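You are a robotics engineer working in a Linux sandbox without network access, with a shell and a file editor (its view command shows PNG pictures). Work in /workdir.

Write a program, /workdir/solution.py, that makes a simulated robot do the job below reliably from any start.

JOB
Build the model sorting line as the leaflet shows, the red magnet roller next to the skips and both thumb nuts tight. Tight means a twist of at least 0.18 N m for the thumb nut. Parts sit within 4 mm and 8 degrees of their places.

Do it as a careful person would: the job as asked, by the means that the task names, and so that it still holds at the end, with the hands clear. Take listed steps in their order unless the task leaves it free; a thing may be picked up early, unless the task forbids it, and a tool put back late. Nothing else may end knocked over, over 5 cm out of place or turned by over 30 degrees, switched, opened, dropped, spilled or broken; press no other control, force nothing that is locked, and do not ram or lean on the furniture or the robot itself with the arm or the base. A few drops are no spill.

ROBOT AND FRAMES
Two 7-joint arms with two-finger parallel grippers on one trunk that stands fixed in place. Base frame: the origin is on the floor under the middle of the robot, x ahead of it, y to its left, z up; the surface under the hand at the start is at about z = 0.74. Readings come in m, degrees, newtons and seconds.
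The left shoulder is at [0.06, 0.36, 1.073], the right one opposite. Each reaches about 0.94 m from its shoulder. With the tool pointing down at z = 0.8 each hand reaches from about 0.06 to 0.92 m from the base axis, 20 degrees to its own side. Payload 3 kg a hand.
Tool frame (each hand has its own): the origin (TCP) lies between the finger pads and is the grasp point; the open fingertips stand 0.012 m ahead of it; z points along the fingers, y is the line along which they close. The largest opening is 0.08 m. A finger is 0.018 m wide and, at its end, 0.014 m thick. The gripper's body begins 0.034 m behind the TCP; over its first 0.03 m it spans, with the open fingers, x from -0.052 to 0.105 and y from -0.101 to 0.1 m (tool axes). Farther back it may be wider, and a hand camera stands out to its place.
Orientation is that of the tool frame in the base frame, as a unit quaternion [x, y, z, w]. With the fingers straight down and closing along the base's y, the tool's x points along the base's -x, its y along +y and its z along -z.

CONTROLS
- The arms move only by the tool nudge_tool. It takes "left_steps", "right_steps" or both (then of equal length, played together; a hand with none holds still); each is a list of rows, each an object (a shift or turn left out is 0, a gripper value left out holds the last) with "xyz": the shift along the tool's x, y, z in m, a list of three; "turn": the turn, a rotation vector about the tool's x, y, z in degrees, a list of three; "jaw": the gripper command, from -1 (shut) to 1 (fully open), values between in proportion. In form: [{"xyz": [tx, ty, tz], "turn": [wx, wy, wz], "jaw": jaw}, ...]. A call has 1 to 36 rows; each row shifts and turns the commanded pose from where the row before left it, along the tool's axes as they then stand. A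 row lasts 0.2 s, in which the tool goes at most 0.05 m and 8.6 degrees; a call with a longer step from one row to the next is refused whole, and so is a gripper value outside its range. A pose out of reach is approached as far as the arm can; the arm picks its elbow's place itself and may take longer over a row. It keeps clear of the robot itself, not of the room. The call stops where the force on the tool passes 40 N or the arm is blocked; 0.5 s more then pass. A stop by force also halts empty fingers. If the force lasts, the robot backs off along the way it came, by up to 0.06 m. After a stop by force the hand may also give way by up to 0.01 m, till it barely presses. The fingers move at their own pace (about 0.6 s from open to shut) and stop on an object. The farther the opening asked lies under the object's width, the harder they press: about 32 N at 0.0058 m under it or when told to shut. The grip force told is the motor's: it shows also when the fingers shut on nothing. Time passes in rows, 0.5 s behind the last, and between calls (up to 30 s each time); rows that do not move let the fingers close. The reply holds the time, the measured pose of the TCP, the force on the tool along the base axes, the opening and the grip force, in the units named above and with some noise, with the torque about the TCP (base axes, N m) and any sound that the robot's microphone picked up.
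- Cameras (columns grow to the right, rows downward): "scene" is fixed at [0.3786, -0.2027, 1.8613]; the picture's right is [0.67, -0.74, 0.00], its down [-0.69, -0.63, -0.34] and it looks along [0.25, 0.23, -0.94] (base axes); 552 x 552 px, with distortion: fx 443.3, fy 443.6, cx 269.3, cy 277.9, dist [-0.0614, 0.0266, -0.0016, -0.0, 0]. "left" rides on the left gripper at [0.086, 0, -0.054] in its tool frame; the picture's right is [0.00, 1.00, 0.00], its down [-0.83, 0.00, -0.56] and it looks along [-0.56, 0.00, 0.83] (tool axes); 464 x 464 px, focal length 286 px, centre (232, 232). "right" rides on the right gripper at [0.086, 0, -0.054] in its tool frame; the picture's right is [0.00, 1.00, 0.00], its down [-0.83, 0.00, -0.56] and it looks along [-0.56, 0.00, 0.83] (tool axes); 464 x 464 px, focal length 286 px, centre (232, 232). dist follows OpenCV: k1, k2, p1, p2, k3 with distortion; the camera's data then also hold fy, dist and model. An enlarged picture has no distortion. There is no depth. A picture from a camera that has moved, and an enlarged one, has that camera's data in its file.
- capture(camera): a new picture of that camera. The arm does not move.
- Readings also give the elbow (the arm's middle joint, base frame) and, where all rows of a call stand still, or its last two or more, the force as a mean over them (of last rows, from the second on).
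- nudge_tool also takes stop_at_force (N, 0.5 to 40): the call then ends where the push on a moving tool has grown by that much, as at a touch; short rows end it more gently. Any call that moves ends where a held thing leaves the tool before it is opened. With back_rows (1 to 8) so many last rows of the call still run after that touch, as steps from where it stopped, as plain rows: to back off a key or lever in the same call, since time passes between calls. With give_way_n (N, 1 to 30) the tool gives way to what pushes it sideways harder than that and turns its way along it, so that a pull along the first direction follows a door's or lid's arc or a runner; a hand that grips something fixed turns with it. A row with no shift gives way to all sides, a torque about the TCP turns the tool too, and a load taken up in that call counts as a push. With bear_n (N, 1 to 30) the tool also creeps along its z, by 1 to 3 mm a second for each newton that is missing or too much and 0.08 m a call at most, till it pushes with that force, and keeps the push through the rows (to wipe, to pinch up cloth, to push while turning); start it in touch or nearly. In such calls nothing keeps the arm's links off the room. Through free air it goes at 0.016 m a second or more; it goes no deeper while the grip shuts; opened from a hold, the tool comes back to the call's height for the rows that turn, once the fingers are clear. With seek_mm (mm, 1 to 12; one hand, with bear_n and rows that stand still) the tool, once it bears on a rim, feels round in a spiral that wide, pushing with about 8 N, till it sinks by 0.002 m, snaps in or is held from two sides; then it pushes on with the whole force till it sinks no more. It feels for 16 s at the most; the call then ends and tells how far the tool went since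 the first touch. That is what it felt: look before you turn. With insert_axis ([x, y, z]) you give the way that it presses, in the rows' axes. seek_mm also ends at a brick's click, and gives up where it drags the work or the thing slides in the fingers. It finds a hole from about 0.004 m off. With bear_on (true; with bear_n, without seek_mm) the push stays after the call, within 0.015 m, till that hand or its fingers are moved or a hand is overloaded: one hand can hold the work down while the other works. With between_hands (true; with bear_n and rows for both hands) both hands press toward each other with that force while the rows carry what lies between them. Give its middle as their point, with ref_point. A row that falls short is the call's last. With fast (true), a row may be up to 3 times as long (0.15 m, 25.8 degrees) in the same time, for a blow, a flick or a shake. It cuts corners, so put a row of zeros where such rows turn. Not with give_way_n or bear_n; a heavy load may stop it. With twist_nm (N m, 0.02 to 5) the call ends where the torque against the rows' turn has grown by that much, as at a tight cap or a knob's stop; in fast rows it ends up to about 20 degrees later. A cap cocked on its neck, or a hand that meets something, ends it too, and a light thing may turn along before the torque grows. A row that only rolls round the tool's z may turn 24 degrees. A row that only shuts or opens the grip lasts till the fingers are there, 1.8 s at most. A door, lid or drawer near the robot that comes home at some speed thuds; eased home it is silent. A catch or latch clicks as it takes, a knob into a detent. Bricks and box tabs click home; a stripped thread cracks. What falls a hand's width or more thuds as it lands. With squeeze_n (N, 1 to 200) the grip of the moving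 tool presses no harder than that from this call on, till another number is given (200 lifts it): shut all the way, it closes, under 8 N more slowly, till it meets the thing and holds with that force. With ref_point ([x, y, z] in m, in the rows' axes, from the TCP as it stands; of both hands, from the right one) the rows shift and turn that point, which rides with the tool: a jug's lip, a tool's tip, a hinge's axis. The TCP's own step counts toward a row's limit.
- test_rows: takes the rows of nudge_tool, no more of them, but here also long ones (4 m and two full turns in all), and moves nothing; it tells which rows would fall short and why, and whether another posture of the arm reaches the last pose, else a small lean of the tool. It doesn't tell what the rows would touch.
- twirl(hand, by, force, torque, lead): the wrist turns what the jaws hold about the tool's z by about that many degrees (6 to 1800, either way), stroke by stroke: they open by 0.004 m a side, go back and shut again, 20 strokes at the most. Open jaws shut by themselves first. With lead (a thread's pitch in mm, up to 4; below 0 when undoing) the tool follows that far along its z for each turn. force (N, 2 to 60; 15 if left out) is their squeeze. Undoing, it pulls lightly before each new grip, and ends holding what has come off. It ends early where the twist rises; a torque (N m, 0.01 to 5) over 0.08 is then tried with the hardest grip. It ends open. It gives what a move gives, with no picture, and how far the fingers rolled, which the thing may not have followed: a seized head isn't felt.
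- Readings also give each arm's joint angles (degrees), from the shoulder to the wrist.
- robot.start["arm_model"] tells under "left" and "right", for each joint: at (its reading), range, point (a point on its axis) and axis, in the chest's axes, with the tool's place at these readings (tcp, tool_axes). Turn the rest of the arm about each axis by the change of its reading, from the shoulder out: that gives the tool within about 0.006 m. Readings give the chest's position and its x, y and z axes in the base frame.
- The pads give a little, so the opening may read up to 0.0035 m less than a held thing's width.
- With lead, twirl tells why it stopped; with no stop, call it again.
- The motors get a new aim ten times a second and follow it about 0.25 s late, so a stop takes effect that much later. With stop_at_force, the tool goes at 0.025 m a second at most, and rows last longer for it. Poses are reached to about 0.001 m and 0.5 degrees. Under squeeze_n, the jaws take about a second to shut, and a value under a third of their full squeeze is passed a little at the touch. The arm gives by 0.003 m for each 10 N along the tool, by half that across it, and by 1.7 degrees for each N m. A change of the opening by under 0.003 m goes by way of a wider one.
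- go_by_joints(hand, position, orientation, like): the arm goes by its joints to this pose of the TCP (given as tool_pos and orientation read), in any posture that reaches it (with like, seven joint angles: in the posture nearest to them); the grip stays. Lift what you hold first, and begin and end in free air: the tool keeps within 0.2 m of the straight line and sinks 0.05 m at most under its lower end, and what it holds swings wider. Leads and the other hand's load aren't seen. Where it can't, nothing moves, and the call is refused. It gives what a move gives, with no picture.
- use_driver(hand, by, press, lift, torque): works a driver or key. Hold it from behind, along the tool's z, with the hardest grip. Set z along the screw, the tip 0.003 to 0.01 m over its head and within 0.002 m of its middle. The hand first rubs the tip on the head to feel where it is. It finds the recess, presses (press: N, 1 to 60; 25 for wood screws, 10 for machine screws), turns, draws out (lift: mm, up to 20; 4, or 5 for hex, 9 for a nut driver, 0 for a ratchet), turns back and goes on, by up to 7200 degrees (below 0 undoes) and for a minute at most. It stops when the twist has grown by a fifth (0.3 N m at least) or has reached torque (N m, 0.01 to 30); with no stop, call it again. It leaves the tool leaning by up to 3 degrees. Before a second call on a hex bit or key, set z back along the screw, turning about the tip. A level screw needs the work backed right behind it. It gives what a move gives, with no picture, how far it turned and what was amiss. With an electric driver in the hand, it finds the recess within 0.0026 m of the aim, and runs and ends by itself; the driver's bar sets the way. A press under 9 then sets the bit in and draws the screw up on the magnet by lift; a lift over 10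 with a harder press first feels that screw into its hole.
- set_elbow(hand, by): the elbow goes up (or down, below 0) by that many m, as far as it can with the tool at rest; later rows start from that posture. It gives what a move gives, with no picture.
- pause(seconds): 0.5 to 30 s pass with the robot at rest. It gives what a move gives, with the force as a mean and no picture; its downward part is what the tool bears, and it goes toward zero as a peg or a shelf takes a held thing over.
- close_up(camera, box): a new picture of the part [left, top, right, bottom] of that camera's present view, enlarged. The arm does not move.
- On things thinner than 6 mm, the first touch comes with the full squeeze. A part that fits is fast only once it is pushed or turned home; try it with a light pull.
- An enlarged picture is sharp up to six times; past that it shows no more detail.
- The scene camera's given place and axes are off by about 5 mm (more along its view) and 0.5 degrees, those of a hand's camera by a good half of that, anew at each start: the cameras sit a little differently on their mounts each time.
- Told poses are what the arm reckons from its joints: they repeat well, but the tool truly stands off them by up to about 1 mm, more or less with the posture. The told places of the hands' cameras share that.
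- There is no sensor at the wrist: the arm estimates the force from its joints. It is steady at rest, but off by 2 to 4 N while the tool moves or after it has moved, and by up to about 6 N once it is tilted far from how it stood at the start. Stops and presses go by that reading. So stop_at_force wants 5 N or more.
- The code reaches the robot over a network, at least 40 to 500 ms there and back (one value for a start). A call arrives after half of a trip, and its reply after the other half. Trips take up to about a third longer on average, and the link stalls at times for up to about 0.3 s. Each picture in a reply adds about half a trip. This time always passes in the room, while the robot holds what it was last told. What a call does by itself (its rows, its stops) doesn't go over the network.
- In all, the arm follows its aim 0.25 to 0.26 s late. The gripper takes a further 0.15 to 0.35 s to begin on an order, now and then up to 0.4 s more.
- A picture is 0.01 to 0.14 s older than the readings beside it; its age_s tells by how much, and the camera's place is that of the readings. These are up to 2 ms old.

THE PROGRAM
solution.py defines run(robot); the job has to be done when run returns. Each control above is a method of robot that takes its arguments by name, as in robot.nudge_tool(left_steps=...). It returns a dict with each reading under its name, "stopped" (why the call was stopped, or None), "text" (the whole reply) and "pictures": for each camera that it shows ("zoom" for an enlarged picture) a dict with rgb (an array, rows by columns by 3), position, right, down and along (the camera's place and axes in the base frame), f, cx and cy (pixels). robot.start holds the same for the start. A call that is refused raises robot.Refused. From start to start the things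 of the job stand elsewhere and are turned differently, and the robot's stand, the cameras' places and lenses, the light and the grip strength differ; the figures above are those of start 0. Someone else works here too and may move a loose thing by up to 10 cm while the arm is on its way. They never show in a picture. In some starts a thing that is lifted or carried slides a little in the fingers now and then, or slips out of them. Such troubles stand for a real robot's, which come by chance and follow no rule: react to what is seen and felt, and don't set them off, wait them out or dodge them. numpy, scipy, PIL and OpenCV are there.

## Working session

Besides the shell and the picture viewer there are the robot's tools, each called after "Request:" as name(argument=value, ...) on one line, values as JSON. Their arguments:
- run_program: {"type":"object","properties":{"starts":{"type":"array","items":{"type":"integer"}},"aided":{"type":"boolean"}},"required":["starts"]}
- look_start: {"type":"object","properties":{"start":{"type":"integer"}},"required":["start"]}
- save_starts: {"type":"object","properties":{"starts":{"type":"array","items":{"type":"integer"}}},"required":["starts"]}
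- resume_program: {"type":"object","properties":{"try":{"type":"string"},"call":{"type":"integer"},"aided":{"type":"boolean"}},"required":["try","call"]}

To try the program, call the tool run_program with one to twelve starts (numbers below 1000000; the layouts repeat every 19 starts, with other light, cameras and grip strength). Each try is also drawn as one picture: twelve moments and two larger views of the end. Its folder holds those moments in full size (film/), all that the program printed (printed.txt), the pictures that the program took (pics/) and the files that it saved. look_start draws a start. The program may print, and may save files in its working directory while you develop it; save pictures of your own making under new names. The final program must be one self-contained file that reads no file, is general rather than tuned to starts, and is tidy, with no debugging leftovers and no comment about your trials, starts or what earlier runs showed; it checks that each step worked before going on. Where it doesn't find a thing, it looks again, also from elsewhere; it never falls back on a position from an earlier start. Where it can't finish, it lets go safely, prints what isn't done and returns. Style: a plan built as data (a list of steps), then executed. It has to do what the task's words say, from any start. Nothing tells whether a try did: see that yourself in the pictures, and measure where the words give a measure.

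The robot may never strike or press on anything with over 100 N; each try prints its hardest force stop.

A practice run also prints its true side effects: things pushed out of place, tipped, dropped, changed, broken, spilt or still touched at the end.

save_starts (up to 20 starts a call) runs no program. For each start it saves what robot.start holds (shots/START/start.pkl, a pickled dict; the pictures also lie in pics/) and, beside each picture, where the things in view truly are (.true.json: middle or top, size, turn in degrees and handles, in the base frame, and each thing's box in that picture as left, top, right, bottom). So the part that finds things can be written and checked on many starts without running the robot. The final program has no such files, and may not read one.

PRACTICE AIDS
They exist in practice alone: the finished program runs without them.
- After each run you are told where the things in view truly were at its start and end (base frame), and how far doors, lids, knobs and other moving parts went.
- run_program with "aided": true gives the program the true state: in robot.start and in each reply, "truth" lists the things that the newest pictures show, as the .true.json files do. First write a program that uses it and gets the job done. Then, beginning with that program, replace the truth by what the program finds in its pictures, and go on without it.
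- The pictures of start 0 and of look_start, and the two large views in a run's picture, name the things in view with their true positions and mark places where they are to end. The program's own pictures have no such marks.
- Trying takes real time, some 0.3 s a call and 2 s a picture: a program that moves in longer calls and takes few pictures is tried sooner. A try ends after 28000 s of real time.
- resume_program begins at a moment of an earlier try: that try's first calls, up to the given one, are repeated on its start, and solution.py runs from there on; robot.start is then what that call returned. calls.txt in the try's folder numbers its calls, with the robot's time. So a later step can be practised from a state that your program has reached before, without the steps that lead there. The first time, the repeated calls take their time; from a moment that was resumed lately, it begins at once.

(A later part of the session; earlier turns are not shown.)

```bash
cd /workdir && ls && wc -l src/*.py dev/*.py && cat mk.sh && cat src/00_head.py src/10_geometry.py
```

```text
__pycache__
dev
mk.sh
pics
runs
shots
solution.py
src
start0
work
    17 src/00_head.py
   233 src/10_geometry.py
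   178 src/20_shapes.py
   257 src/30_vision.py
   185 src/40_arm.py
   149 src/50_bench.py
   123 src/60_planner.py
   186 src/70_job.py
    93 dev/ba.py
     8 dev/ba1.py
    26 dev/ba2.py
    18 dev/ba3.py
    21 dev/ba4.py
    14 dev/ba5.py
    20 dev/col.py
    39 dev/dv.py
   118 dev/hooks.py
    18 dev/m0.py
     7 dev/mj.py
    14 dev/mont.py
    30 dev/ortho.py
    13 dev/r_data.py
     4 dev/r_survey.py
    17 dev/t_calib.py
    23 dev/t_scan.py
    41 dev/x1.py
    63 dev/xlib.py
  1915 total
#!/bin/bash
# mk.sh [extra dev files]: builds solution.py with hooks; "mk.sh final" builds it without
cd /workdir
if [ "$1" = final ]; then cat src/[0-9]*.py > solution.py; else cat src/[0-9]*.py dev/hooks.py "$@" > solution.py; fi
python3 -m py_compile solution.py
"""Builds the model sorting line.

Each part is found by fitting its shape to the hand cameras' pictures, taken with a grasp that
suits both where it lies and where it goes, measured again in the fingers, and set into its
place under a force limit. The order of work is the leaflet's, listed in PLAN.
"""

import functools
import itertools
from typing import NamedTuple

import cv2
import numpy as np
from scipy.optimize import least_squares
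from scipy.spatial import ConvexHull, cKDTree
from scipy.spatial.transform import Rotation

# ---------------------------------------------------------------------------
# Geometry
# ---------------------------------------------------------------------------

MM = 0.001
X, Y, Z = np.eye(3)


def pose(position=(0, 0, 0), rotation=None):
    """A rigid motion as a 4 x 4 matrix."""
    result = np.eye(4)
    result[:3, 3] = position
    if rotation is not None:
        result[:3, :3] = rotation
    return result


def shift(x=0.0, y=0.0, z=0.0):
    """A translation given in mm."""
    return pose(np.array([x, y, z]) * MM)


def turn(axis, degrees):
    return pose(rotation=Rotation.from_rotvec(unit(axis) * np.radians(degrees)).as_matrix())


def inverse(motion):
    return pose(-motion[:3, :3].T @ motion[:3, 3], motion[:3, :3].T)


def moved(motion, points):
    return np.asarray(points) @ motion[:3, :3].T + motion[:3, 3]


def from_twist(twist):
    return pose(twist[:3], Rotation.from_rotvec(twist[3:]).as_matrix())


def to_twist(motion):
    return np.r_[motion[:3, 3], Rotation.from_matrix(motion[:3, :3]).as_rotvec()]


def unit(vectors):
    vectors = np.asarray(vectors, float)
    return vectors / np.maximum(np.linalg.norm(vectors, axis=-1, keepdims=True), 1e-12)


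def angle_between(a, b):
    return float(np.degrees(np.arccos(np.clip(unit(a) @ unit(b), -1, 1))))


def gap(a, b):
    """Distance (m) and turn (degrees) between two poses."""
    twist = to_twist(inverse(a) @ b)
    return float(np.linalg.norm(twist[:3])), float(np.degrees(np.linalg.norm(twist[3:])))


def turned_about(motion, rotation, centre=None):
    """The pose after a base-frame rotation about a point, by default its own origin."""
    centre = motion[:3, 3] if centre is None else centre
    return pose(centre) @ rotation @ pose(-centre) @ motion


def aligning(a, b):
    """The smallest rotation that takes direction a to direction b."""
    axis = np.cross(a, b)
    if np.linalg.norm(axis) < 1e-9:
        axis = np.cross(a, X if abs(unit(a)[0]) < 0.9 else Y)
    return turn(axis, angle_between(a, b))


def lifted(motion, mm):
    return shift(z=mm) @ motion


def wrapped(degrees):
    return (degrees + 180) % 360 - 180


def ramp(values, zero, one):
    return np.clip((values - zero) / (one - zero), 0, 1)


def firmness(mm, degrees, frame=np.eye(4)):
    """The inverse covariance of a pose that may be off so far along and about the axes of a frame on it."""
    back = inverse(frame)
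    carry = np.kron(np.eye(2), back[:3, :3])
    carry[:3, 3:] = np.cross(back[:3, 3], back[:3, :3].T).T
    carry /= np.r_[np.broadcast_to(mm, 3) * MM, np.radians(np.broadcast_to(degrees, 3))][:, None]
    return carry.T @ carry


class Solid:
    """A convex piece of a thing, made from corner points given in mm."""

    def __init__(self, corners, paint=None):
        corners = np.asarray(corners, float) * MM
        hull = ConvexHull(corners)
        self.paint = paint
        self.corners = corners[hull.vertices]
        self.planes = hull.equations[np.unique(hull.equations.round(5), axis=0, return_index=True)[1]]
        self.triangles = corners[hull.simplices]
        self.edges = []
        for face, neighbours in enumerate(hull.neighbors):
            for opposite, other in enumerate(neighbours):
                normals = hull.equations[[face, other], :3]
                if other > face and normals[0] @ normals[1] < 0.99999:
                    self.edges.append((*corners[np.delete(hull.simplices[face], opposite)], *normals))

    def blocks(self, eye, points):
        """Which of the straight lines from the eye to the points pass through the solid."""
        near = self.planes[:, :3] @ eye + self.planes[:, 3]
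        far = points @ self.planes[:, :3].T + self.planes[:, 3]
        with np.errstate(divide="ignore", invalid="ignore"):
            crossing = near / (near - far)
        enter = np.where(near > 0, np.where(far < 0, crossing, 2), 0).max(axis=1)
        leave = np.where((near <= 0) & (far > 0), crossing, 1).min(axis=1)
        return enter < leave

    def skin(self):
        """Points that cover the surface."""
        patches, spacing = [], 3 * MM
        for triangle in self.triangles:
            sides = np.linalg.norm(triangle - np.roll(triangle, 1, axis=0), axis=1)
            a, b, apex = np.roll(triangle, 1 - sides.argmin(), axis=0)
            for level in np.linspace(0, 1, int(sides.max() / spacing) + 2):
                across = np.linspace(0, 1, int(sides.min() * level / spacing) + 2)[:, None]
                patches.append(apex + level * (a + across * (b - a) - apex))
        points = np.vstack([self.corners] + patches)
        return points[np.unique(np.round(points / (0.7 * spacing)).astype(int), axis=0, return_index=True)[1]]


def box(xs, ys, zs, paint=None, radius=0.0):
    """A box between the given limits, its edges rounded by the radius."""
    ball = unit([d for d in itertools.product((0, 0.4, 1), repeat=3) if max(d) == 1]) if radius else np.zeros((1, 3))
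    corners = []
    for sides in itertools.product((0, 1), repeat=3):
        outward = np.array(sides) * 2 - 1
        corner = np.array([sorted(limits)[side] for limits, side in zip((xs, ys, zs), sides)])
        corners.append(corner + (ball - 1) * outward * radius)
    return Solid(np.vstack(corners), paint)


def extruded(outline, axis, limits, paint=None):
    """A convex outline in the two other axes, drawn out along one axis."""
    return Solid([np.insert(np.array(point, float), axis, limit) for point in outline for limit in limits], paint)


def circle(radius, centre=(0, 0), sides=32):
    angles = np.arange(sides) * 2 * np.pi / sides
    return np.c_[np.cos(angles), np.sin(angles)] * radius + centre


def rectangle(xs, ys):
    return np.array([(xs[0], ys[0]), (xs[1], ys[0]), (xs[1], ys[1]), (xs[0], ys[1])], float)


def lathed(profile, axis=2, centre=(0, 0), paint=None, sides=32):
    """A convex body of revolution from (radius, height) pairs."""
    return Solid([np.insert(point, axis, height) for radius, height in profile
                  for point in circle(radius, centre, sides)], paint)


class Shape:
    """A thing's solids, and sample points on the edges that a camera can find.

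    Outline samples lie between two faces of a painted solid. Rim samples lie round an
    opening (outline, height, facing up or down) whose inside looks darker than its face.
    A hollow thing has a body of its own, which the fingers have to keep clear of.
    """

    def __init__(self, solids, openings=(), body=None, spacing=1.5 * MM):
        self.solids, self.body = solids, body or solids
        self.corners = np.vstack([solid.corners for solid in solids])
        self.centre = (self.corners.min(axis=0) + self.corners.max(axis=0)) / 2
        self.radius = np.linalg.norm(self.corners - self.centre, axis=1).max()
        edges = [(*edge, solid.paint) for solid in solids if solid.paint for edge in solid.edges]
        for outline, height, facing in openings:
            points = np.c_[outline, np.full(len(outline), height)] * MM
            for a, b in zip(points, np.roll(points, -1, axis=0)):
                edges.append((a, b, Z * facing, unit(np.cross(b - a, Z)), "rim"))
        rows, paints = [], []
        for a, b, first, second, paint in edges:
            length = np.linalg.norm(b - a)
            count = max(1, round(length / spacing))
            for fraction in (np.arange(count) + 0.5) / count:
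                rows.append(np.r_[a + fraction * (b - a), (b - a) / length, first, second, length / count])
                paints.append(paint)
        rows = np.array(rows).reshape(-1, 13)
        self.points, self.tangents, self.first, self.second = np.split(rows[:, :12], 4, axis=1)
        self.lengths, self.paints = rows[:, 12], np.array(paints)

    def blocks(self, eye, points, paint=None):
        hit = np.zeros(len(points), bool)
        rays = points - eye
        along = np.clip((self.centre - eye) @ rays.T / (rays * rays).sum(axis=1), 0, 1)
        close = np.linalg.norm(eye + along[:, None] * rays - self.centre, axis=1) < self.radius
        if close.any():
            for solid in self.solids:
                if paint is None or solid.paint == paint:
                    hit[close] |= solid.blocks(eye, points[close])
        return hit


class Obstacles:
    """Placed shapes that a moving one is to keep clear of."""

    def __init__(self, items):
        solids = [(solid, place) for shape, place in items for solid in shape.body]
        self.planes = [solid.planes @ inverse(place) for solid, place in solids]
        corners = [moved(place, solid.corners) for solid, place in solids]
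        self.low = np.array([points.min(axis=0) for points in corners]).reshape(-1, 3)
        self.high = np.array([points.max(axis=0) for points in corners]).reshape(-1, 3)

    def clearance(self, items, enough):
        """The least gap (m) to the placed shapes, counted up to enough."""
        least = enough
        for solid, place in ((solid, place) for shape, place in items for solid in shape.body):
            corners = moved(place, solid.corners)
            near = (self.low < corners.max(axis=0) + least) & (self.high > corners.min(axis=0) - least)
            near = np.flatnonzero(near.all(axis=1))
            skin = moved(place, solid.skin) if len(near) else None
            for index in near:
                points = skin[((skin > self.low[index] - least) & (skin < self.high[index] + least)).all(axis=1)]
                if len(points):
                    planes = self.planes[index]
                    least = min(least, (points @ planes[:, :3].T + planes[:, 3]).max(axis=1).min())
                if least <= 0:
                    return 0.0
        return least
```

```bash
cd /workdir && cat src/20_shapes.py
```

```text
# ---------------------------------------------------------------------------
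# The gripper and the kit (sizes in mm)
# ---------------------------------------------------------------------------

COLOURS = {
    "blue": (22, 52, 112), "teal": (10, 125, 120), "green": (45, 120, 30), "yellow": (200, 155, 10),
    "orange": (215, 105, 12), "red": (190, 35, 25), "black": (30, 30, 30), "white": (180, 166, 147),
    "slate": (80, 87, 92), "wood": (194, 160, 109),
}

DOWN = np.diag([-1.0, 1.0, -1.0, 1.0])
NOMINAL_MOUNT = shift(86, 0, -53.7) @ turn(Y, -34.22) @ turn(Z, 90)
WIDEST = 80 * MM

PAD_SIDE = [(side * x, z) for side in (-1, 1) for x, z in ((9, -5), (9, 8), (8.4, 10.1), (7, 11.5), (5, 12))]
OPEN_PADS = Shape([extruded(PAD_SIDE, 1, (side * 40, side * 49.5), "black") for side in (-1, 1)], spacing=0.7 * MM)
SHANK = Solid([(x, y, z) for half, ys, z in ((9.5, (8, 14), -4), (10.5, (13, 25.5), -25), (10.5, (13, 25.5), -35))
               for x in (-half, half) for y in ys])
FINGER = Shape([extruded(PAD_SIDE, 1, (0, 14)), SHANK])
HAND = Shape([
    box((-20, 20), (-103, 103), (-108, -34)),
    box((-52, -20), (-17, 17), (-81, -43)),
    extruded([(110, -67), (95, -46), (72, -61), (87, -82)], 1, (-13, 13)),
    extruded([(20, -102), (20, -90), (80, -66), (84, -76)], 1, (-5, 5)),
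    box((-45, 45), (-105, 105), (-152, -105)),
    lathed([(46, -105), (65, -150), (65, -290)], sides=12),
])


def fingers(tool, opening):
    return [(FINGER, tool @ turn(Z, side) @ pose(Y * opening / 2)) for side in (0, 180)]


# The base's own frame lies in the middle of its top, with y toward the chute's end.
SLOT_X, SLOT_Y, SKIP_X, SKIP_Y, CHUTE_Y, STUD_X, STUD_Y = 34, 7, 33, -125, 129, 56, 25
RECESS, STUD_TOP, BOARD_TOP, TABLE_TOP = 10, 107.7, -15, -23
NOTCH_PITCH, NOTCH_FLOOR, FRAME_TOP, PILLAR_TOP, BRIDGE_TOP = 36, 45, 56, 85, 8
SIDES = (1, -1)

BASE = Shape(
    [box((-72, 72), (-155, 155), (BOARD_TOP, 0), "slate")]
    + [lathed([(3, 0), (3, STUD_TOP - 1.5), (1.7, STUD_TOP)], centre=(side * STUD_X, STUD_Y), paint="steel", sides=24)
       for side in SIDES],
    [(rectangle((-4.5, 4.5), (-90.6, 90.6)) + (side * SLOT_X, SLOT_Y), 0, 1) for side in SIDES]
    + [(rectangle((-28, 28), (-23, 23)) + (side * SKIP_X, SKIP_Y), 0, 1) for side in SIDES]
    + [(rectangle((-15.55, 15.55), (-15.55, 15.55)) + (0, CHUTE_Y), 0, 1)],
    spacing=2.5 * MM)

# The kit's board holds the base between stops, so its holders have fixed places in that frame.
TABLE = Shape([box((-450, 450), (-800, 800), (TABLE_TOP - 30, TABLE_TOP))])
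BOARD = Shape([box((-91, 210), (-393, 407), (TABLE_TOP, BOARD_TOP))])
HOLDERS = Shape(
    [box(xs, ys, (BOARD_TOP, top)) for xs, ys, top in (
        ((106, 195), (193, 391), -3), ((-12, -4), (190, 393), 0), ((54, 62), (190, 393), 0),
        ((136, 187), (-243, -192), -5), ((6, 14), (-382, -338), -7), ((76, 84), (-382, -338), -7))]
    + [box((x * 50, x * 81), (y * 135, y * 164), (BOARD_TOP, -7)) for x in SIDES for y in SIDES])
LEAFLET = Shape([extruded([(228, TABLE_TOP), (228, -18), (262, 0), (385, 245), (440, TABLE_TOP)], 1, (-160, 235))])


class Grasp(NamedTuple):
    tool: np.ndarray  # the tool's pose in the part's frame
    width: float
    cost: float


def pinches(points, closing, width, approach=-Z, cost=0.0, pitches=(0, 12, 25, 38, 47)):
    """Grasps at the points, either way round and pitched about the line on which the fingers close."""
    axes = np.c_[np.cross(closing, approach), closing, approach]
    return [Grasp(pose(np.array(point) * MM, axes) @ turn(Z, flip) @ shift(z=4) @ turn(Y, pitch) @ shift(z=-4),
                  width * MM, cost + abs(pitch) / 40)
            for point in points for flip in (0, 180) for pitch in sorted({*pitches, *(-p for p in pitches)})]


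def turns(axis, count, centre=(0, 0, 0)):
    return [shift(*centre) @ turn(axis, 360 * k / count) @ inverse(shift(*centre)) for k in range(count)]


class Kind:
    """A kind of part: how it looks, may lie and may be held.

    Twins are the motions that leave it looking the same, rests the directions in its own
    frame that may point up, and spindle is the axis of a round part.
    """

    def __init__(self, name, shape, twins, rests, grasps, spindle=None):
        self.name, self.shape, self.twins, self.grasps, self.spindle = name, shape, twins, grasps, spindle
        self.paint = shape.solids[0].paint
        self.rests = [unit(up) for up in rests]

    def resting(self, attitude, spot):
        """The part's pose, turned so, with its middle over the spot and its lowest point as high."""
        middle, lowest = moved(attitude, self.shape.centre), moved(attitude, self.shape.corners)[:, 2].min()
        return pose(spot - np.r_[middle[:2], lowest]) @ attitude

    def off_rest(self, place):
        """By how many degrees a pose is tilted from the nearest way of lying."""
        return min(angle_between(moved(twin, up) - twin[:3, 3], place[2, :3]) for up in self.rests for twin in self.twins)

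    def righted(self, place):
        """The same pose; a round part that is lying is rolled so that its z or y faces up."""
        if self.spindle is None or abs(place[2, :3] @ self.spindle) > 0.9:
            return place
        up = place[2, :3] - self.spindle * (place[2, :3] @ self.spindle)
        return place @ aligning(Y if self.spindle @ Z else Z, up)

    def nearest_twin(self, place, aim):
        """The twin of the aim that lies closest to a pose."""
        aim = min((aim @ twin for twin in self.twins), key=lambda twin: gap(twin, place)[1])
        if self.spindle is not None:
            aim = aim @ from_twist(np.r_[0, 0, 0, self.spindle * (to_twist(inverse(aim) @ place)[3:] @ self.spindle)])
        return aim


def frame_shape():
    cuts = [-90] + [k * NOTCH_PITCH + side * 3.75 for k in range(-2, 3) for side in (-1, 1)] + [90]
    teeth = []
    for a, b in zip(cuts[::2], cuts[1::2]):
        tops = [(y - np.sign(y - (a + b) / 2) * 1.9 * (abs(y) < 90), FRAME_TOP) for y in (a, b)]
        outline = tops + [(y, z) for y in (a, b) for z in (NOTCH_FLOOR - 1, FRAME_TOP - 2.5)]
        teeth.append(extruded(outline, 0, (-3.85, 3.85), "blue"))
    return Shape([box((-3.85, 3.85), (-90, 90), (0, NOTCH_FLOOR), "blue")] + teeth, spacing=1 * MM)


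def roller(name, paint):
    drum = lathed([(9.1, -28), (10, -27.1), (10, 27.1), (9.1, 28)], 0, paint=paint)
    axles = [lathed([(2.8, side * 28), (2.8, side * 41)], 0, paint="steel", sides=16) for side in SIDES]
    grasps = pinches([(0, 0, 3.5), (6, 0, 3.5)], Y, 20, pitches=(0, 12)) + pinches([(-6, 0, 3.5)], Y, 20, pitches=(0, 12))
    return Kind(name, Shape([drum] + axles), [a @ b for a in turns(X, 36) for b in turns(Z, 2)], [Z], grasps, X)


def skip(name, paint):
    levels = ((25.2, 20.4, 2.6, 0), (26.75, 21.9, 4.2, 1.6), (27.1, 22, 4.2, 39.3), (26.4, 21.3, 3.5, 40))
    hull = Solid([(*(point + np.sign(point.round(6)) * (a - radius, b - radius)), z) for a, b, radius, z in levels
                  for point in moved(turn(Z, 9), np.c_[circle(radius, sides=20), np.zeros(20)])[:, :2]], paint)
    walls = ([box((side * 24.2, side * 27), (-22, 22), (0, 40)) for side in SIDES]
             + [box((-27, 27), (side * 19.3, side * 22), (0, 40)) for side in SIDES] + [box((-27, 27), (-22, 22), (0, 3))])
    grasps = (pinches([(0, 0, 36)], Y, 44) + pinches([(0, 0, 36)], X, 54)
              + pinches([(0, 20.65, 37)], Y, 2.7, cost=0.3, pitches=(0, 12, 25))
              + pinches([(25.6, 0, 37)], X, 2.8, cost=0.3, pitches=(0, 12, 25)))
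    return Kind(name, Shape([hull], [(rectangle((-24.2, 24.2), (-19.3, 19.3)), 40, 1)], walls),
                turns(Z, 2), [Z, X, Y, -Z], grasps)


BASE_PLATE = Kind("base", BASE, turns(Z, 1), [Z], [])
FRAME = Kind("side frame", frame_shape(), turns(Z, 2), [Z, X],
             [grasp for y in (18, 45, 54, 64) for grasp in pinches([(0, y, 48)], X, 8, cost=y / 200, pitches=(0, 12))])
ROLLER, MAGNET_ROLLER = roller("black roller", "black"), roller("red magnet roller", "red")
YELLOW_SKIP, GREEN_SKIP = skip("yellow skip", "yellow"), skip("green skip", "green")
CHUTE = Kind(
    "feed chute",
    Shape([box((-14.9, 14.9), (-14.9, 14.9), (0, 62.5), "orange", 1),
           extruded([(25.8, 62.3), (25.8, 86), (-29.7, 63.8), (-29.7, 62.3)], 0, (-22, 22), "orange")]
          + [extruded([(25.8, 62.3), (25.8, 98.7), (-29.7, 77), (-29.7, 62.3)], 0, (side * 22, side * 25), "orange")
             for side in SIDES]),
    turns(Z, 1), [Z, (1, 0, 0.16), (-1, 0, 0.16), (0, -1, 0.17), (0, 1, 0.24), (0, 0.39, -1)],
    pinches([(0, 2, 79), (0, 12, 82)], X, 50))
PILLAR = Kind(
    "pillar",
    Shape([lathed([(10, 0), (10, PILLAR_TOP)], paint="white")],
          [(circle(3.5, sides=16), PILLAR_TOP, 1), (circle(3.5, sides=16), 0, -1)]),
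    [a @ b for a in turns(Z, 24) for b in turns(X, 2, (0, 0, PILLAR_TOP / 2))], [Z, Y],
    pinches([(0, 0, 81)], X, 20), Z)
BRIDGE = Kind(
    "camera bridge",
    Shape([box((-70, 70), (-12.9, 12.9), (0, BRIDGE_TOP), "teal"), box((-17, 17), (-12, 12), (BRIDGE_TOP, 26), "black", 3),
           lathed([(7, 0), (7, -4), (6, -5)], paint="black", sides=24)],
          [(circle(3.85, (side * STUD_X, 0), 16), height, facing) for side in SIDES
           for height, facing in ((BRIDGE_TOP, 1), (0, -1))]),
    turns(Z, 2), [Z, Y, -Z],
    pinches([(0, 0, 22)], Y, 24) + pinches([(0, 0, 22)], X, 34))
NUT = Kind(
    "thumb nut",
    Shape([lathed([(15, 4.5), (15, 16)], paint="black", sides=12), lathed([(7, 0), (7, 4.5)], paint="black", sides=24)],
          [(circle(3.35, sides=16), 16, 1), (circle(3.35, sides=16), 0, -1)], spacing=1 * MM),
    turns(Z, 12), [Z, (0.55, 0.15, 0.82), (0.97, 0.26, 0), -Z],
    pinches([(0, 0, 16.5)], turn(Z, 15)[:3, 1], 29) + pinches([(0, 0, 20)], turn(Z, 15)[:3, 1], 29, cost=0.4))
```

```bash
cd /workdir && cat src/30_vision.py
```

```text
# ---------------------------------------------------------------------------
# Vision
# ---------------------------------------------------------------------------

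def tint(rgb):
    """Colour without brightness."""
    return (rgb + 8) / (rgb.sum(axis=-1, keepdims=True) + 24)


def off_colour(rgb, paint):
    return np.linalg.norm(tint(rgb) - tint(np.array(COLOURS[paint], float)), axis=-1)


def painted(rgb, paint):
    """Which colours are clearly those of a paint."""
    value = rgb.max(axis=-1)
    chroma, warmth = value - rgb.min(axis=-1), (rgb[..., 0] + 8) / (rgb[..., 2] + 8)
    if paint == "black":
        return (value < 66) & (chroma < 10 + value * 0.25)
    if paint == "slate":
        return (value > 45) & (value < 135) & (warmth < 0.96) & (warmth > 0.65)
    off = off_colour(rgb, paint)
    if paint == "white":
        return (value > 80) & (warmth > 1.1) & (warmth < 1.43) & (off < 0.06)
    rivals = np.min([off_colour(rgb, other) for other in COLOURS if other != paint], axis=0)
    return (off <= rivals) & (off < (0.06 if paint == "wood" else 0.2))


def paint_score(rgb, paint):
    """How well each colour could be a paint in light, shade or sheen, from 0 to 1."""
    value, off = rgb.max(axis=-1), off_colour(rgb, paint)
    if paint == "black":
        return ramp(value, 105, 75) * ramp(value - rgb.min(axis=-1), 45, 28)
    if paint == "slate":
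        return ramp(value, 165, 130) * ramp(off, 0.17, 0.12) * ramp(rgb[..., 0] - rgb[..., 2], 22, 10)
    if paint == "white":
        return ramp(value, 55, 90) * ramp(off, 0.085, 0.055)
    return ramp(off, 0.26, 0.14)


def edge_match(inside, outside, paint):
    """How well the colours on the two sides of an edge suit the border of a paint."""
    brighter = np.log((outside.mean(axis=-1) + 12) / (inside.mean(axis=-1) + 12))
    if paint == "steel":
        return np.ones_like(brighter)
    if paint == "rim":
        return ramp(brighter, 0.05, 0.3)
    match = paint_score(inside, paint)
    if paint == "black":
        return match * ramp(brighter, 0.1, 0.45)
    if paint in ("slate", "white"):
        return match
    off = off_colour(outside, paint)
    return match * ramp(off - off_colour(inside, paint), 0.02, 0.1) * ramp(off, 0.07, 0.17)


class View:
    """A picture from a hand camera, its colours balanced by a gain, and where the tool stood."""

    def __init__(self, picture, arm, gain):
        self.smooth = cv2.GaussianBlur(np.asarray(picture["rgb"], np.float32), (0, 0), 0.8) * np.float32(gain)
        self.size = np.array(self.smooth.shape[1::-1])
        self.focal = float(picture["f"])
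        self.middle = np.array([picture["cx"], picture["cy"]], float) - 0.5
        self.arm, self.tool = arm, arm.tool
        self.fingers = fingers(arm.tool, arm.opening)
        self.mask = functools.cache(lambda paint: painted(self.smooth, paint))

    @property
    def camera(self):
        return self.tool @ self.arm.mount

    def project(self, points):
        """Pixels and depths of base-frame points."""
        local = moved(inverse(self.camera), points)
        depth = np.maximum(local[..., 2], 1e-3)
        return local[..., :2] / depth[..., None] * self.focal + self.middle, depth

    def shows(self, pixels, margin=0):
        return np.all((pixels >= margin) & (pixels <= self.size - 1 - margin), axis=-1)

    def on_level(self, pixel, height):
        """Where the ray through a pixel meets a level plane."""
        ray, eye = self.camera[:3, :3] @ np.r_[(pixel - self.middle) / self.focal, 1], self.camera[:3, 3]
        return eye + ray * (height - eye[2]) / min(ray[2], -0.05)

    def draw(self, items, paint=None, grow=0):
        """The silhouette of placed shapes, or what shows of one of their paints."""
        image = np.zeros(self.size[::-1], np.uint8)
        pieces = [(*self.project(moved(place, solid.corners)), solid.paint) for shape, place in items
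                  for solid in shape.solids]
        for pixels, depth, own in sorted(pieces, key=lambda piece: -piece[1].mean()):
            if depth.max() > 0.01:
                outline = cv2.convexHull(np.round(np.clip(pixels, -4000, 4000) * 16).astype(np.int32))
                cv2.fillConvexPoly(image, outline, int(paint in (None, own)), shift=4)
        return cv2.dilate(image, np.ones((2 * grow + 1,) * 2, np.uint8)) > 0

    def cover(self, shape, place, others):
        """Of a shape's painted surface: the share that this view could show, and the share of that found painted."""
        paint, eye = shape.solids[0].paint, self.camera[:3, 3]
        points = np.vstack([solid.skin[::3] for solid in shape.solids if solid.paint == paint])
        points = moved(place, points[~shape.blocks(moved(inverse(place), eye),
                                                   points + unit(moved(inverse(place), eye) - points) * 0.5 * MM)])
        pixels = self.project(points)[0]
        visible = self.shows(pixels) & ~hidden(eye, points + unit(eye - points) * MM, [*others, *self.fingers])
        if not visible.any():
            return 0.0, 0.0
        columns, rows = np.round(pixels[visible]).astype(int).T
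        return visible.mean(), self.mask(paint)[rows, columns].mean()


def hidden(eye, points, items):
    """Which points lie behind one of the placed shapes."""
    result = np.zeros(len(points), bool)
    for shape, place in items:
        result |= shape.blocks(moved(inverse(place), eye), moved(inverse(place), points))
    return result


class Edges:
    """The edge samples of a shape that one view should show, and where it does show them."""

    def __init__(self, shape, place, view, others=()):
        self.view = view
        eye = moved(inverse(place), view.camera[:3, 3])
        sight = unit(shape.points - eye)
        facing = [(normals * sight).sum(axis=1) for normals in (shape.first, shape.second)]
        rim = shape.paints == "rim"
        pixels, depth = view.project(moved(place, shape.points))
        chosen = np.where(rim, facing[0] < -0.2, facing[0] * facing[1] < 0) & view.shows(pixels, 3)
        chosen = np.flatnonzero(chosen & (depth > 0.03))
        points, sight, rim, paints = shape.points[chosen], sight[chosen], rim[chosen], shape.paints[chosen]
        outward = np.cross(shape.tangents[chosen], sight)
        foreshortening = np.linalg.norm(outward, axis=1)
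        hint = shape.second[chosen] + shape.first[chosen] * ~rim[:, None]
        outward = unit(outward) * np.sign((outward * hint).sum(axis=1))[:, None]
        margin = outward * (2.5 * depth[chosen] / view.focal)[:, None]
        keep = ~shape.blocks(eye, points + (outward * 0.05 - sight) * MM + shape.first[chosen] * rim[:, None] * 0.1 * MM)
        for paint in set(paints) - {"rim"}:
            keep &= ~((paints == paint) & shape.blocks(eye, points + margin + sight * 0.3, paint))
        for side in (margin, -margin):
            keep &= ~hidden(view.camera[:3, 3], moved(place, points + side - sight * MM), [*others, *view.fingers])
        self.points, self.outward, self.paints = points[keep], outward[keep], paints[keep]
        self.lengths = (shape.lengths[chosen] * foreshortening)[keep]

    def search(self, place, reach):
        """Looks across each sample, up to reach (m) to either side, for the matching change of colour."""
        view = self.view
        pixels, depth = view.project(moved(place, self.points))
        self.normals = unit(view.project(moved(place, self.points + self.outward * 0.1 * MM))[0] - pixels)
        self.pixel_size = depth / view.focal
        limit = np.clip(reach / self.pixel_size, 2.5, 70)
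        offsets = np.arange(-int(limit.max()) - 4, int(limit.max()) + 5)
        across = pixels[:, None] + self.normals[:, None] * offsets[:, None]
        sideways = self.normals[:, None, ::-1] * [1, -1]
        colours = sum(cv2.remap(view.smooth, (across + sideways * step).astype(np.float32), None, cv2.INTER_LINEAR,
                                borderMode=cv2.BORDER_REPLICATE) for step in (-1.5, 0, 1.5)) / 3
        slope = np.linalg.norm(np.gradient(colours, axis=1), axis=2)
        inside, outside = np.roll(colours, 3, axis=1), np.roll(colours, -3, axis=1)
        match = np.ones_like(slope)
        for paint in set(self.paints):
            rows = self.paints == paint
            match[rows] = edge_match(inside[rows], outside[rows], paint)
        peak = (slope >= np.roll(slope, 1, axis=1)) & (slope > np.roll(slope, -1, axis=1))
        strength = peak * match * ramp(slope, 1.5, 4) * slope / (slope + 8) * view.shows(across, 1)
        nearness = np.maximum(0, 1 - 0.6 * (offsets / limit[:, None]) ** 2) * (abs(offsets) <= limit[:, None])
        best = np.clip((strength * nearness).argmax(axis=1), 1, len(offsets) - 2)
        rows = np.arange(len(best))
        before, top, after = (slope[rows, best + step] for step in (-1, 0, 1))
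        fine = np.clip(0.5 * (before - after) / np.minimum(before - 2 * top + after, -1e-6), -0.5, 0.5)
        light, dark = outside[rows, best].sum(axis=1) + 1, inside[rows, best].sum(axis=1) + 1
        fine += 0.35 * (light - dark) / (light + dark)  # a bright side bleeds into a dark one
        self.found = pixels + self.normals * (offsets[best] + fine)[:, None]
        self.trust = ramp((strength * (nearness > 0))[rows, best], 0.05, 0.35)

    def misses(self, place):
        """How far (m) the found edges lie outside the shape's edges."""
        pixels = self.view.project(moved(place, self.points))[0]
        return ((self.found - pixels) * self.normals).sum(axis=1) * self.pixel_size


class Fit(NamedTuple):
    place: np.ndarray
    support: float  # the share of the expected edges that were found in place
    evidence: float  # the length (m) of those found, less that of the others


def fit_shape(shape, place, views, firm, others=(), reaches=(4, 2, 1, 0.5), prior=None):
    """Moves a shape until its edges lie on the edges in the views.

    The result is drawn toward the prior (by default the starting place) as firmly as given;
    others are (shape, place) pairs that may hide parts of it.
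    """
    prior = place if prior is None else prior
    sets = []
    for reach in np.array(reaches) * MM:
        sets = [edges for edges in (Edges(shape, place, view, others) for view in views) if len(edges.points)]
        for edges in sets:
            edges.search(place, reach)
        for tolerance in reach * np.array([0.8, 0.5, 0.3, 0.3]):
            stiffness, pull = firm.copy(), -firm @ to_twist(inverse(prior) @ place)
            for edges in sets:
                misses = edges.misses(place)
                noise = np.hypot(0.4 * edges.pixel_size, 0.1 * MM)
                weights = edges.trust * edges.lengths / (8 * MM) / noise ** 2
                weights /= (1 + (misses / np.maximum(tolerance, 2 * noise)) ** 2) ** 2
                slopes = np.c_[edges.outward, np.cross(edges.points, edges.outward)]
                stiffness += slopes.T @ (slopes * weights[:, None])
                pull += slopes.T @ (misses * weights)
            place = place @ from_twist(np.linalg.solve(stiffness, pull))
    expected = sum(edges.lengths.sum() for edges in sets)
    found = sum(edges.lengths[(edges.trust > 0.3) & (abs(edges.misses(place)) < edges.pixel_size + 0.25 * MM)].sum()
                for edges in sets)
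    return Fit(place, found / max(expected, 30 * MM), 2 * found - expected)


def likely_places(kind, view, votes, pixel, level):
    """The best few matches of a part's silhouette to the votes for its paint round a pixel."""
    shape, matches = kind.shape, []
    spot = np.r_[view.on_level(pixel, level + 15 * MM)[:2], level]
    margin = int(np.clip(shape.radius * view.focal / view.project(spot)[1], 12, 100))
    votes = cv2.copyMakeBorder(np.float32(votes), *[margin] * 4, cv2.BORDER_CONSTANT, value=0.4)
    for attitude in attitudes(kind):
        place = kind.resting(attitude, spot)
        silhouette = np.float32(view.draw([(shape, place)], kind.paint))
        ring = cv2.dilate(silhouette, np.ones((7, 7), np.uint8)) - silhouette
        if silhouette.sum() < 30 or not ring.any():
            continue
        left, top, width, height = cv2.boundingRect(np.uint8(ring + silhouette))
        template = (silhouette / silhouette.sum() - ring / ring.sum())[top:top + height, left:left + width]
        window = votes[top:top + height + 2 * margin, left:left + width + 2 * margin]
        _, score, _, corner = cv2.minMaxLoc(cv2.matchTemplate(window, template, cv2.TM_CCORR))
        middle = moved(place, shape.centre)
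        found = view.on_level(view.project(middle)[0] + corner - margin, middle[2])
        matches.append((score, pose(found - middle) @ place))
    chosen = []
    for score, place in sorted(matches, key=lambda match: -match[0]):
        if score < 0.35 or len(chosen) == 5:
            break
        if all(gap(kind.nearest_twin(other, place), other)[1] > 25 for other in chosen):
            chosen.append(place)
    return chosen


@functools.cache
def attitudes(kind):
    """The ways in which a part may lie, leaving out those that look alike."""
    step, found = (6 if kind.shape.radius > 65 * MM else 10), []
    twins = np.array(kind.twins)[:, :3, :3]
    for up, yaw in itertools.product(kind.rests, range(0, 360, step)):
        attitude = turn(Z, yaw) @ aligning(up, Z)
        alike = [np.einsum("ij,kij->k", other[:3, :3], attitude[:3, :3] @ twins).max() for other in found]
        if max(alike, default=0) < 1 + 2 * np.cos(np.radians(step * 0.8)):
            found.append(attitude)
    return found
```

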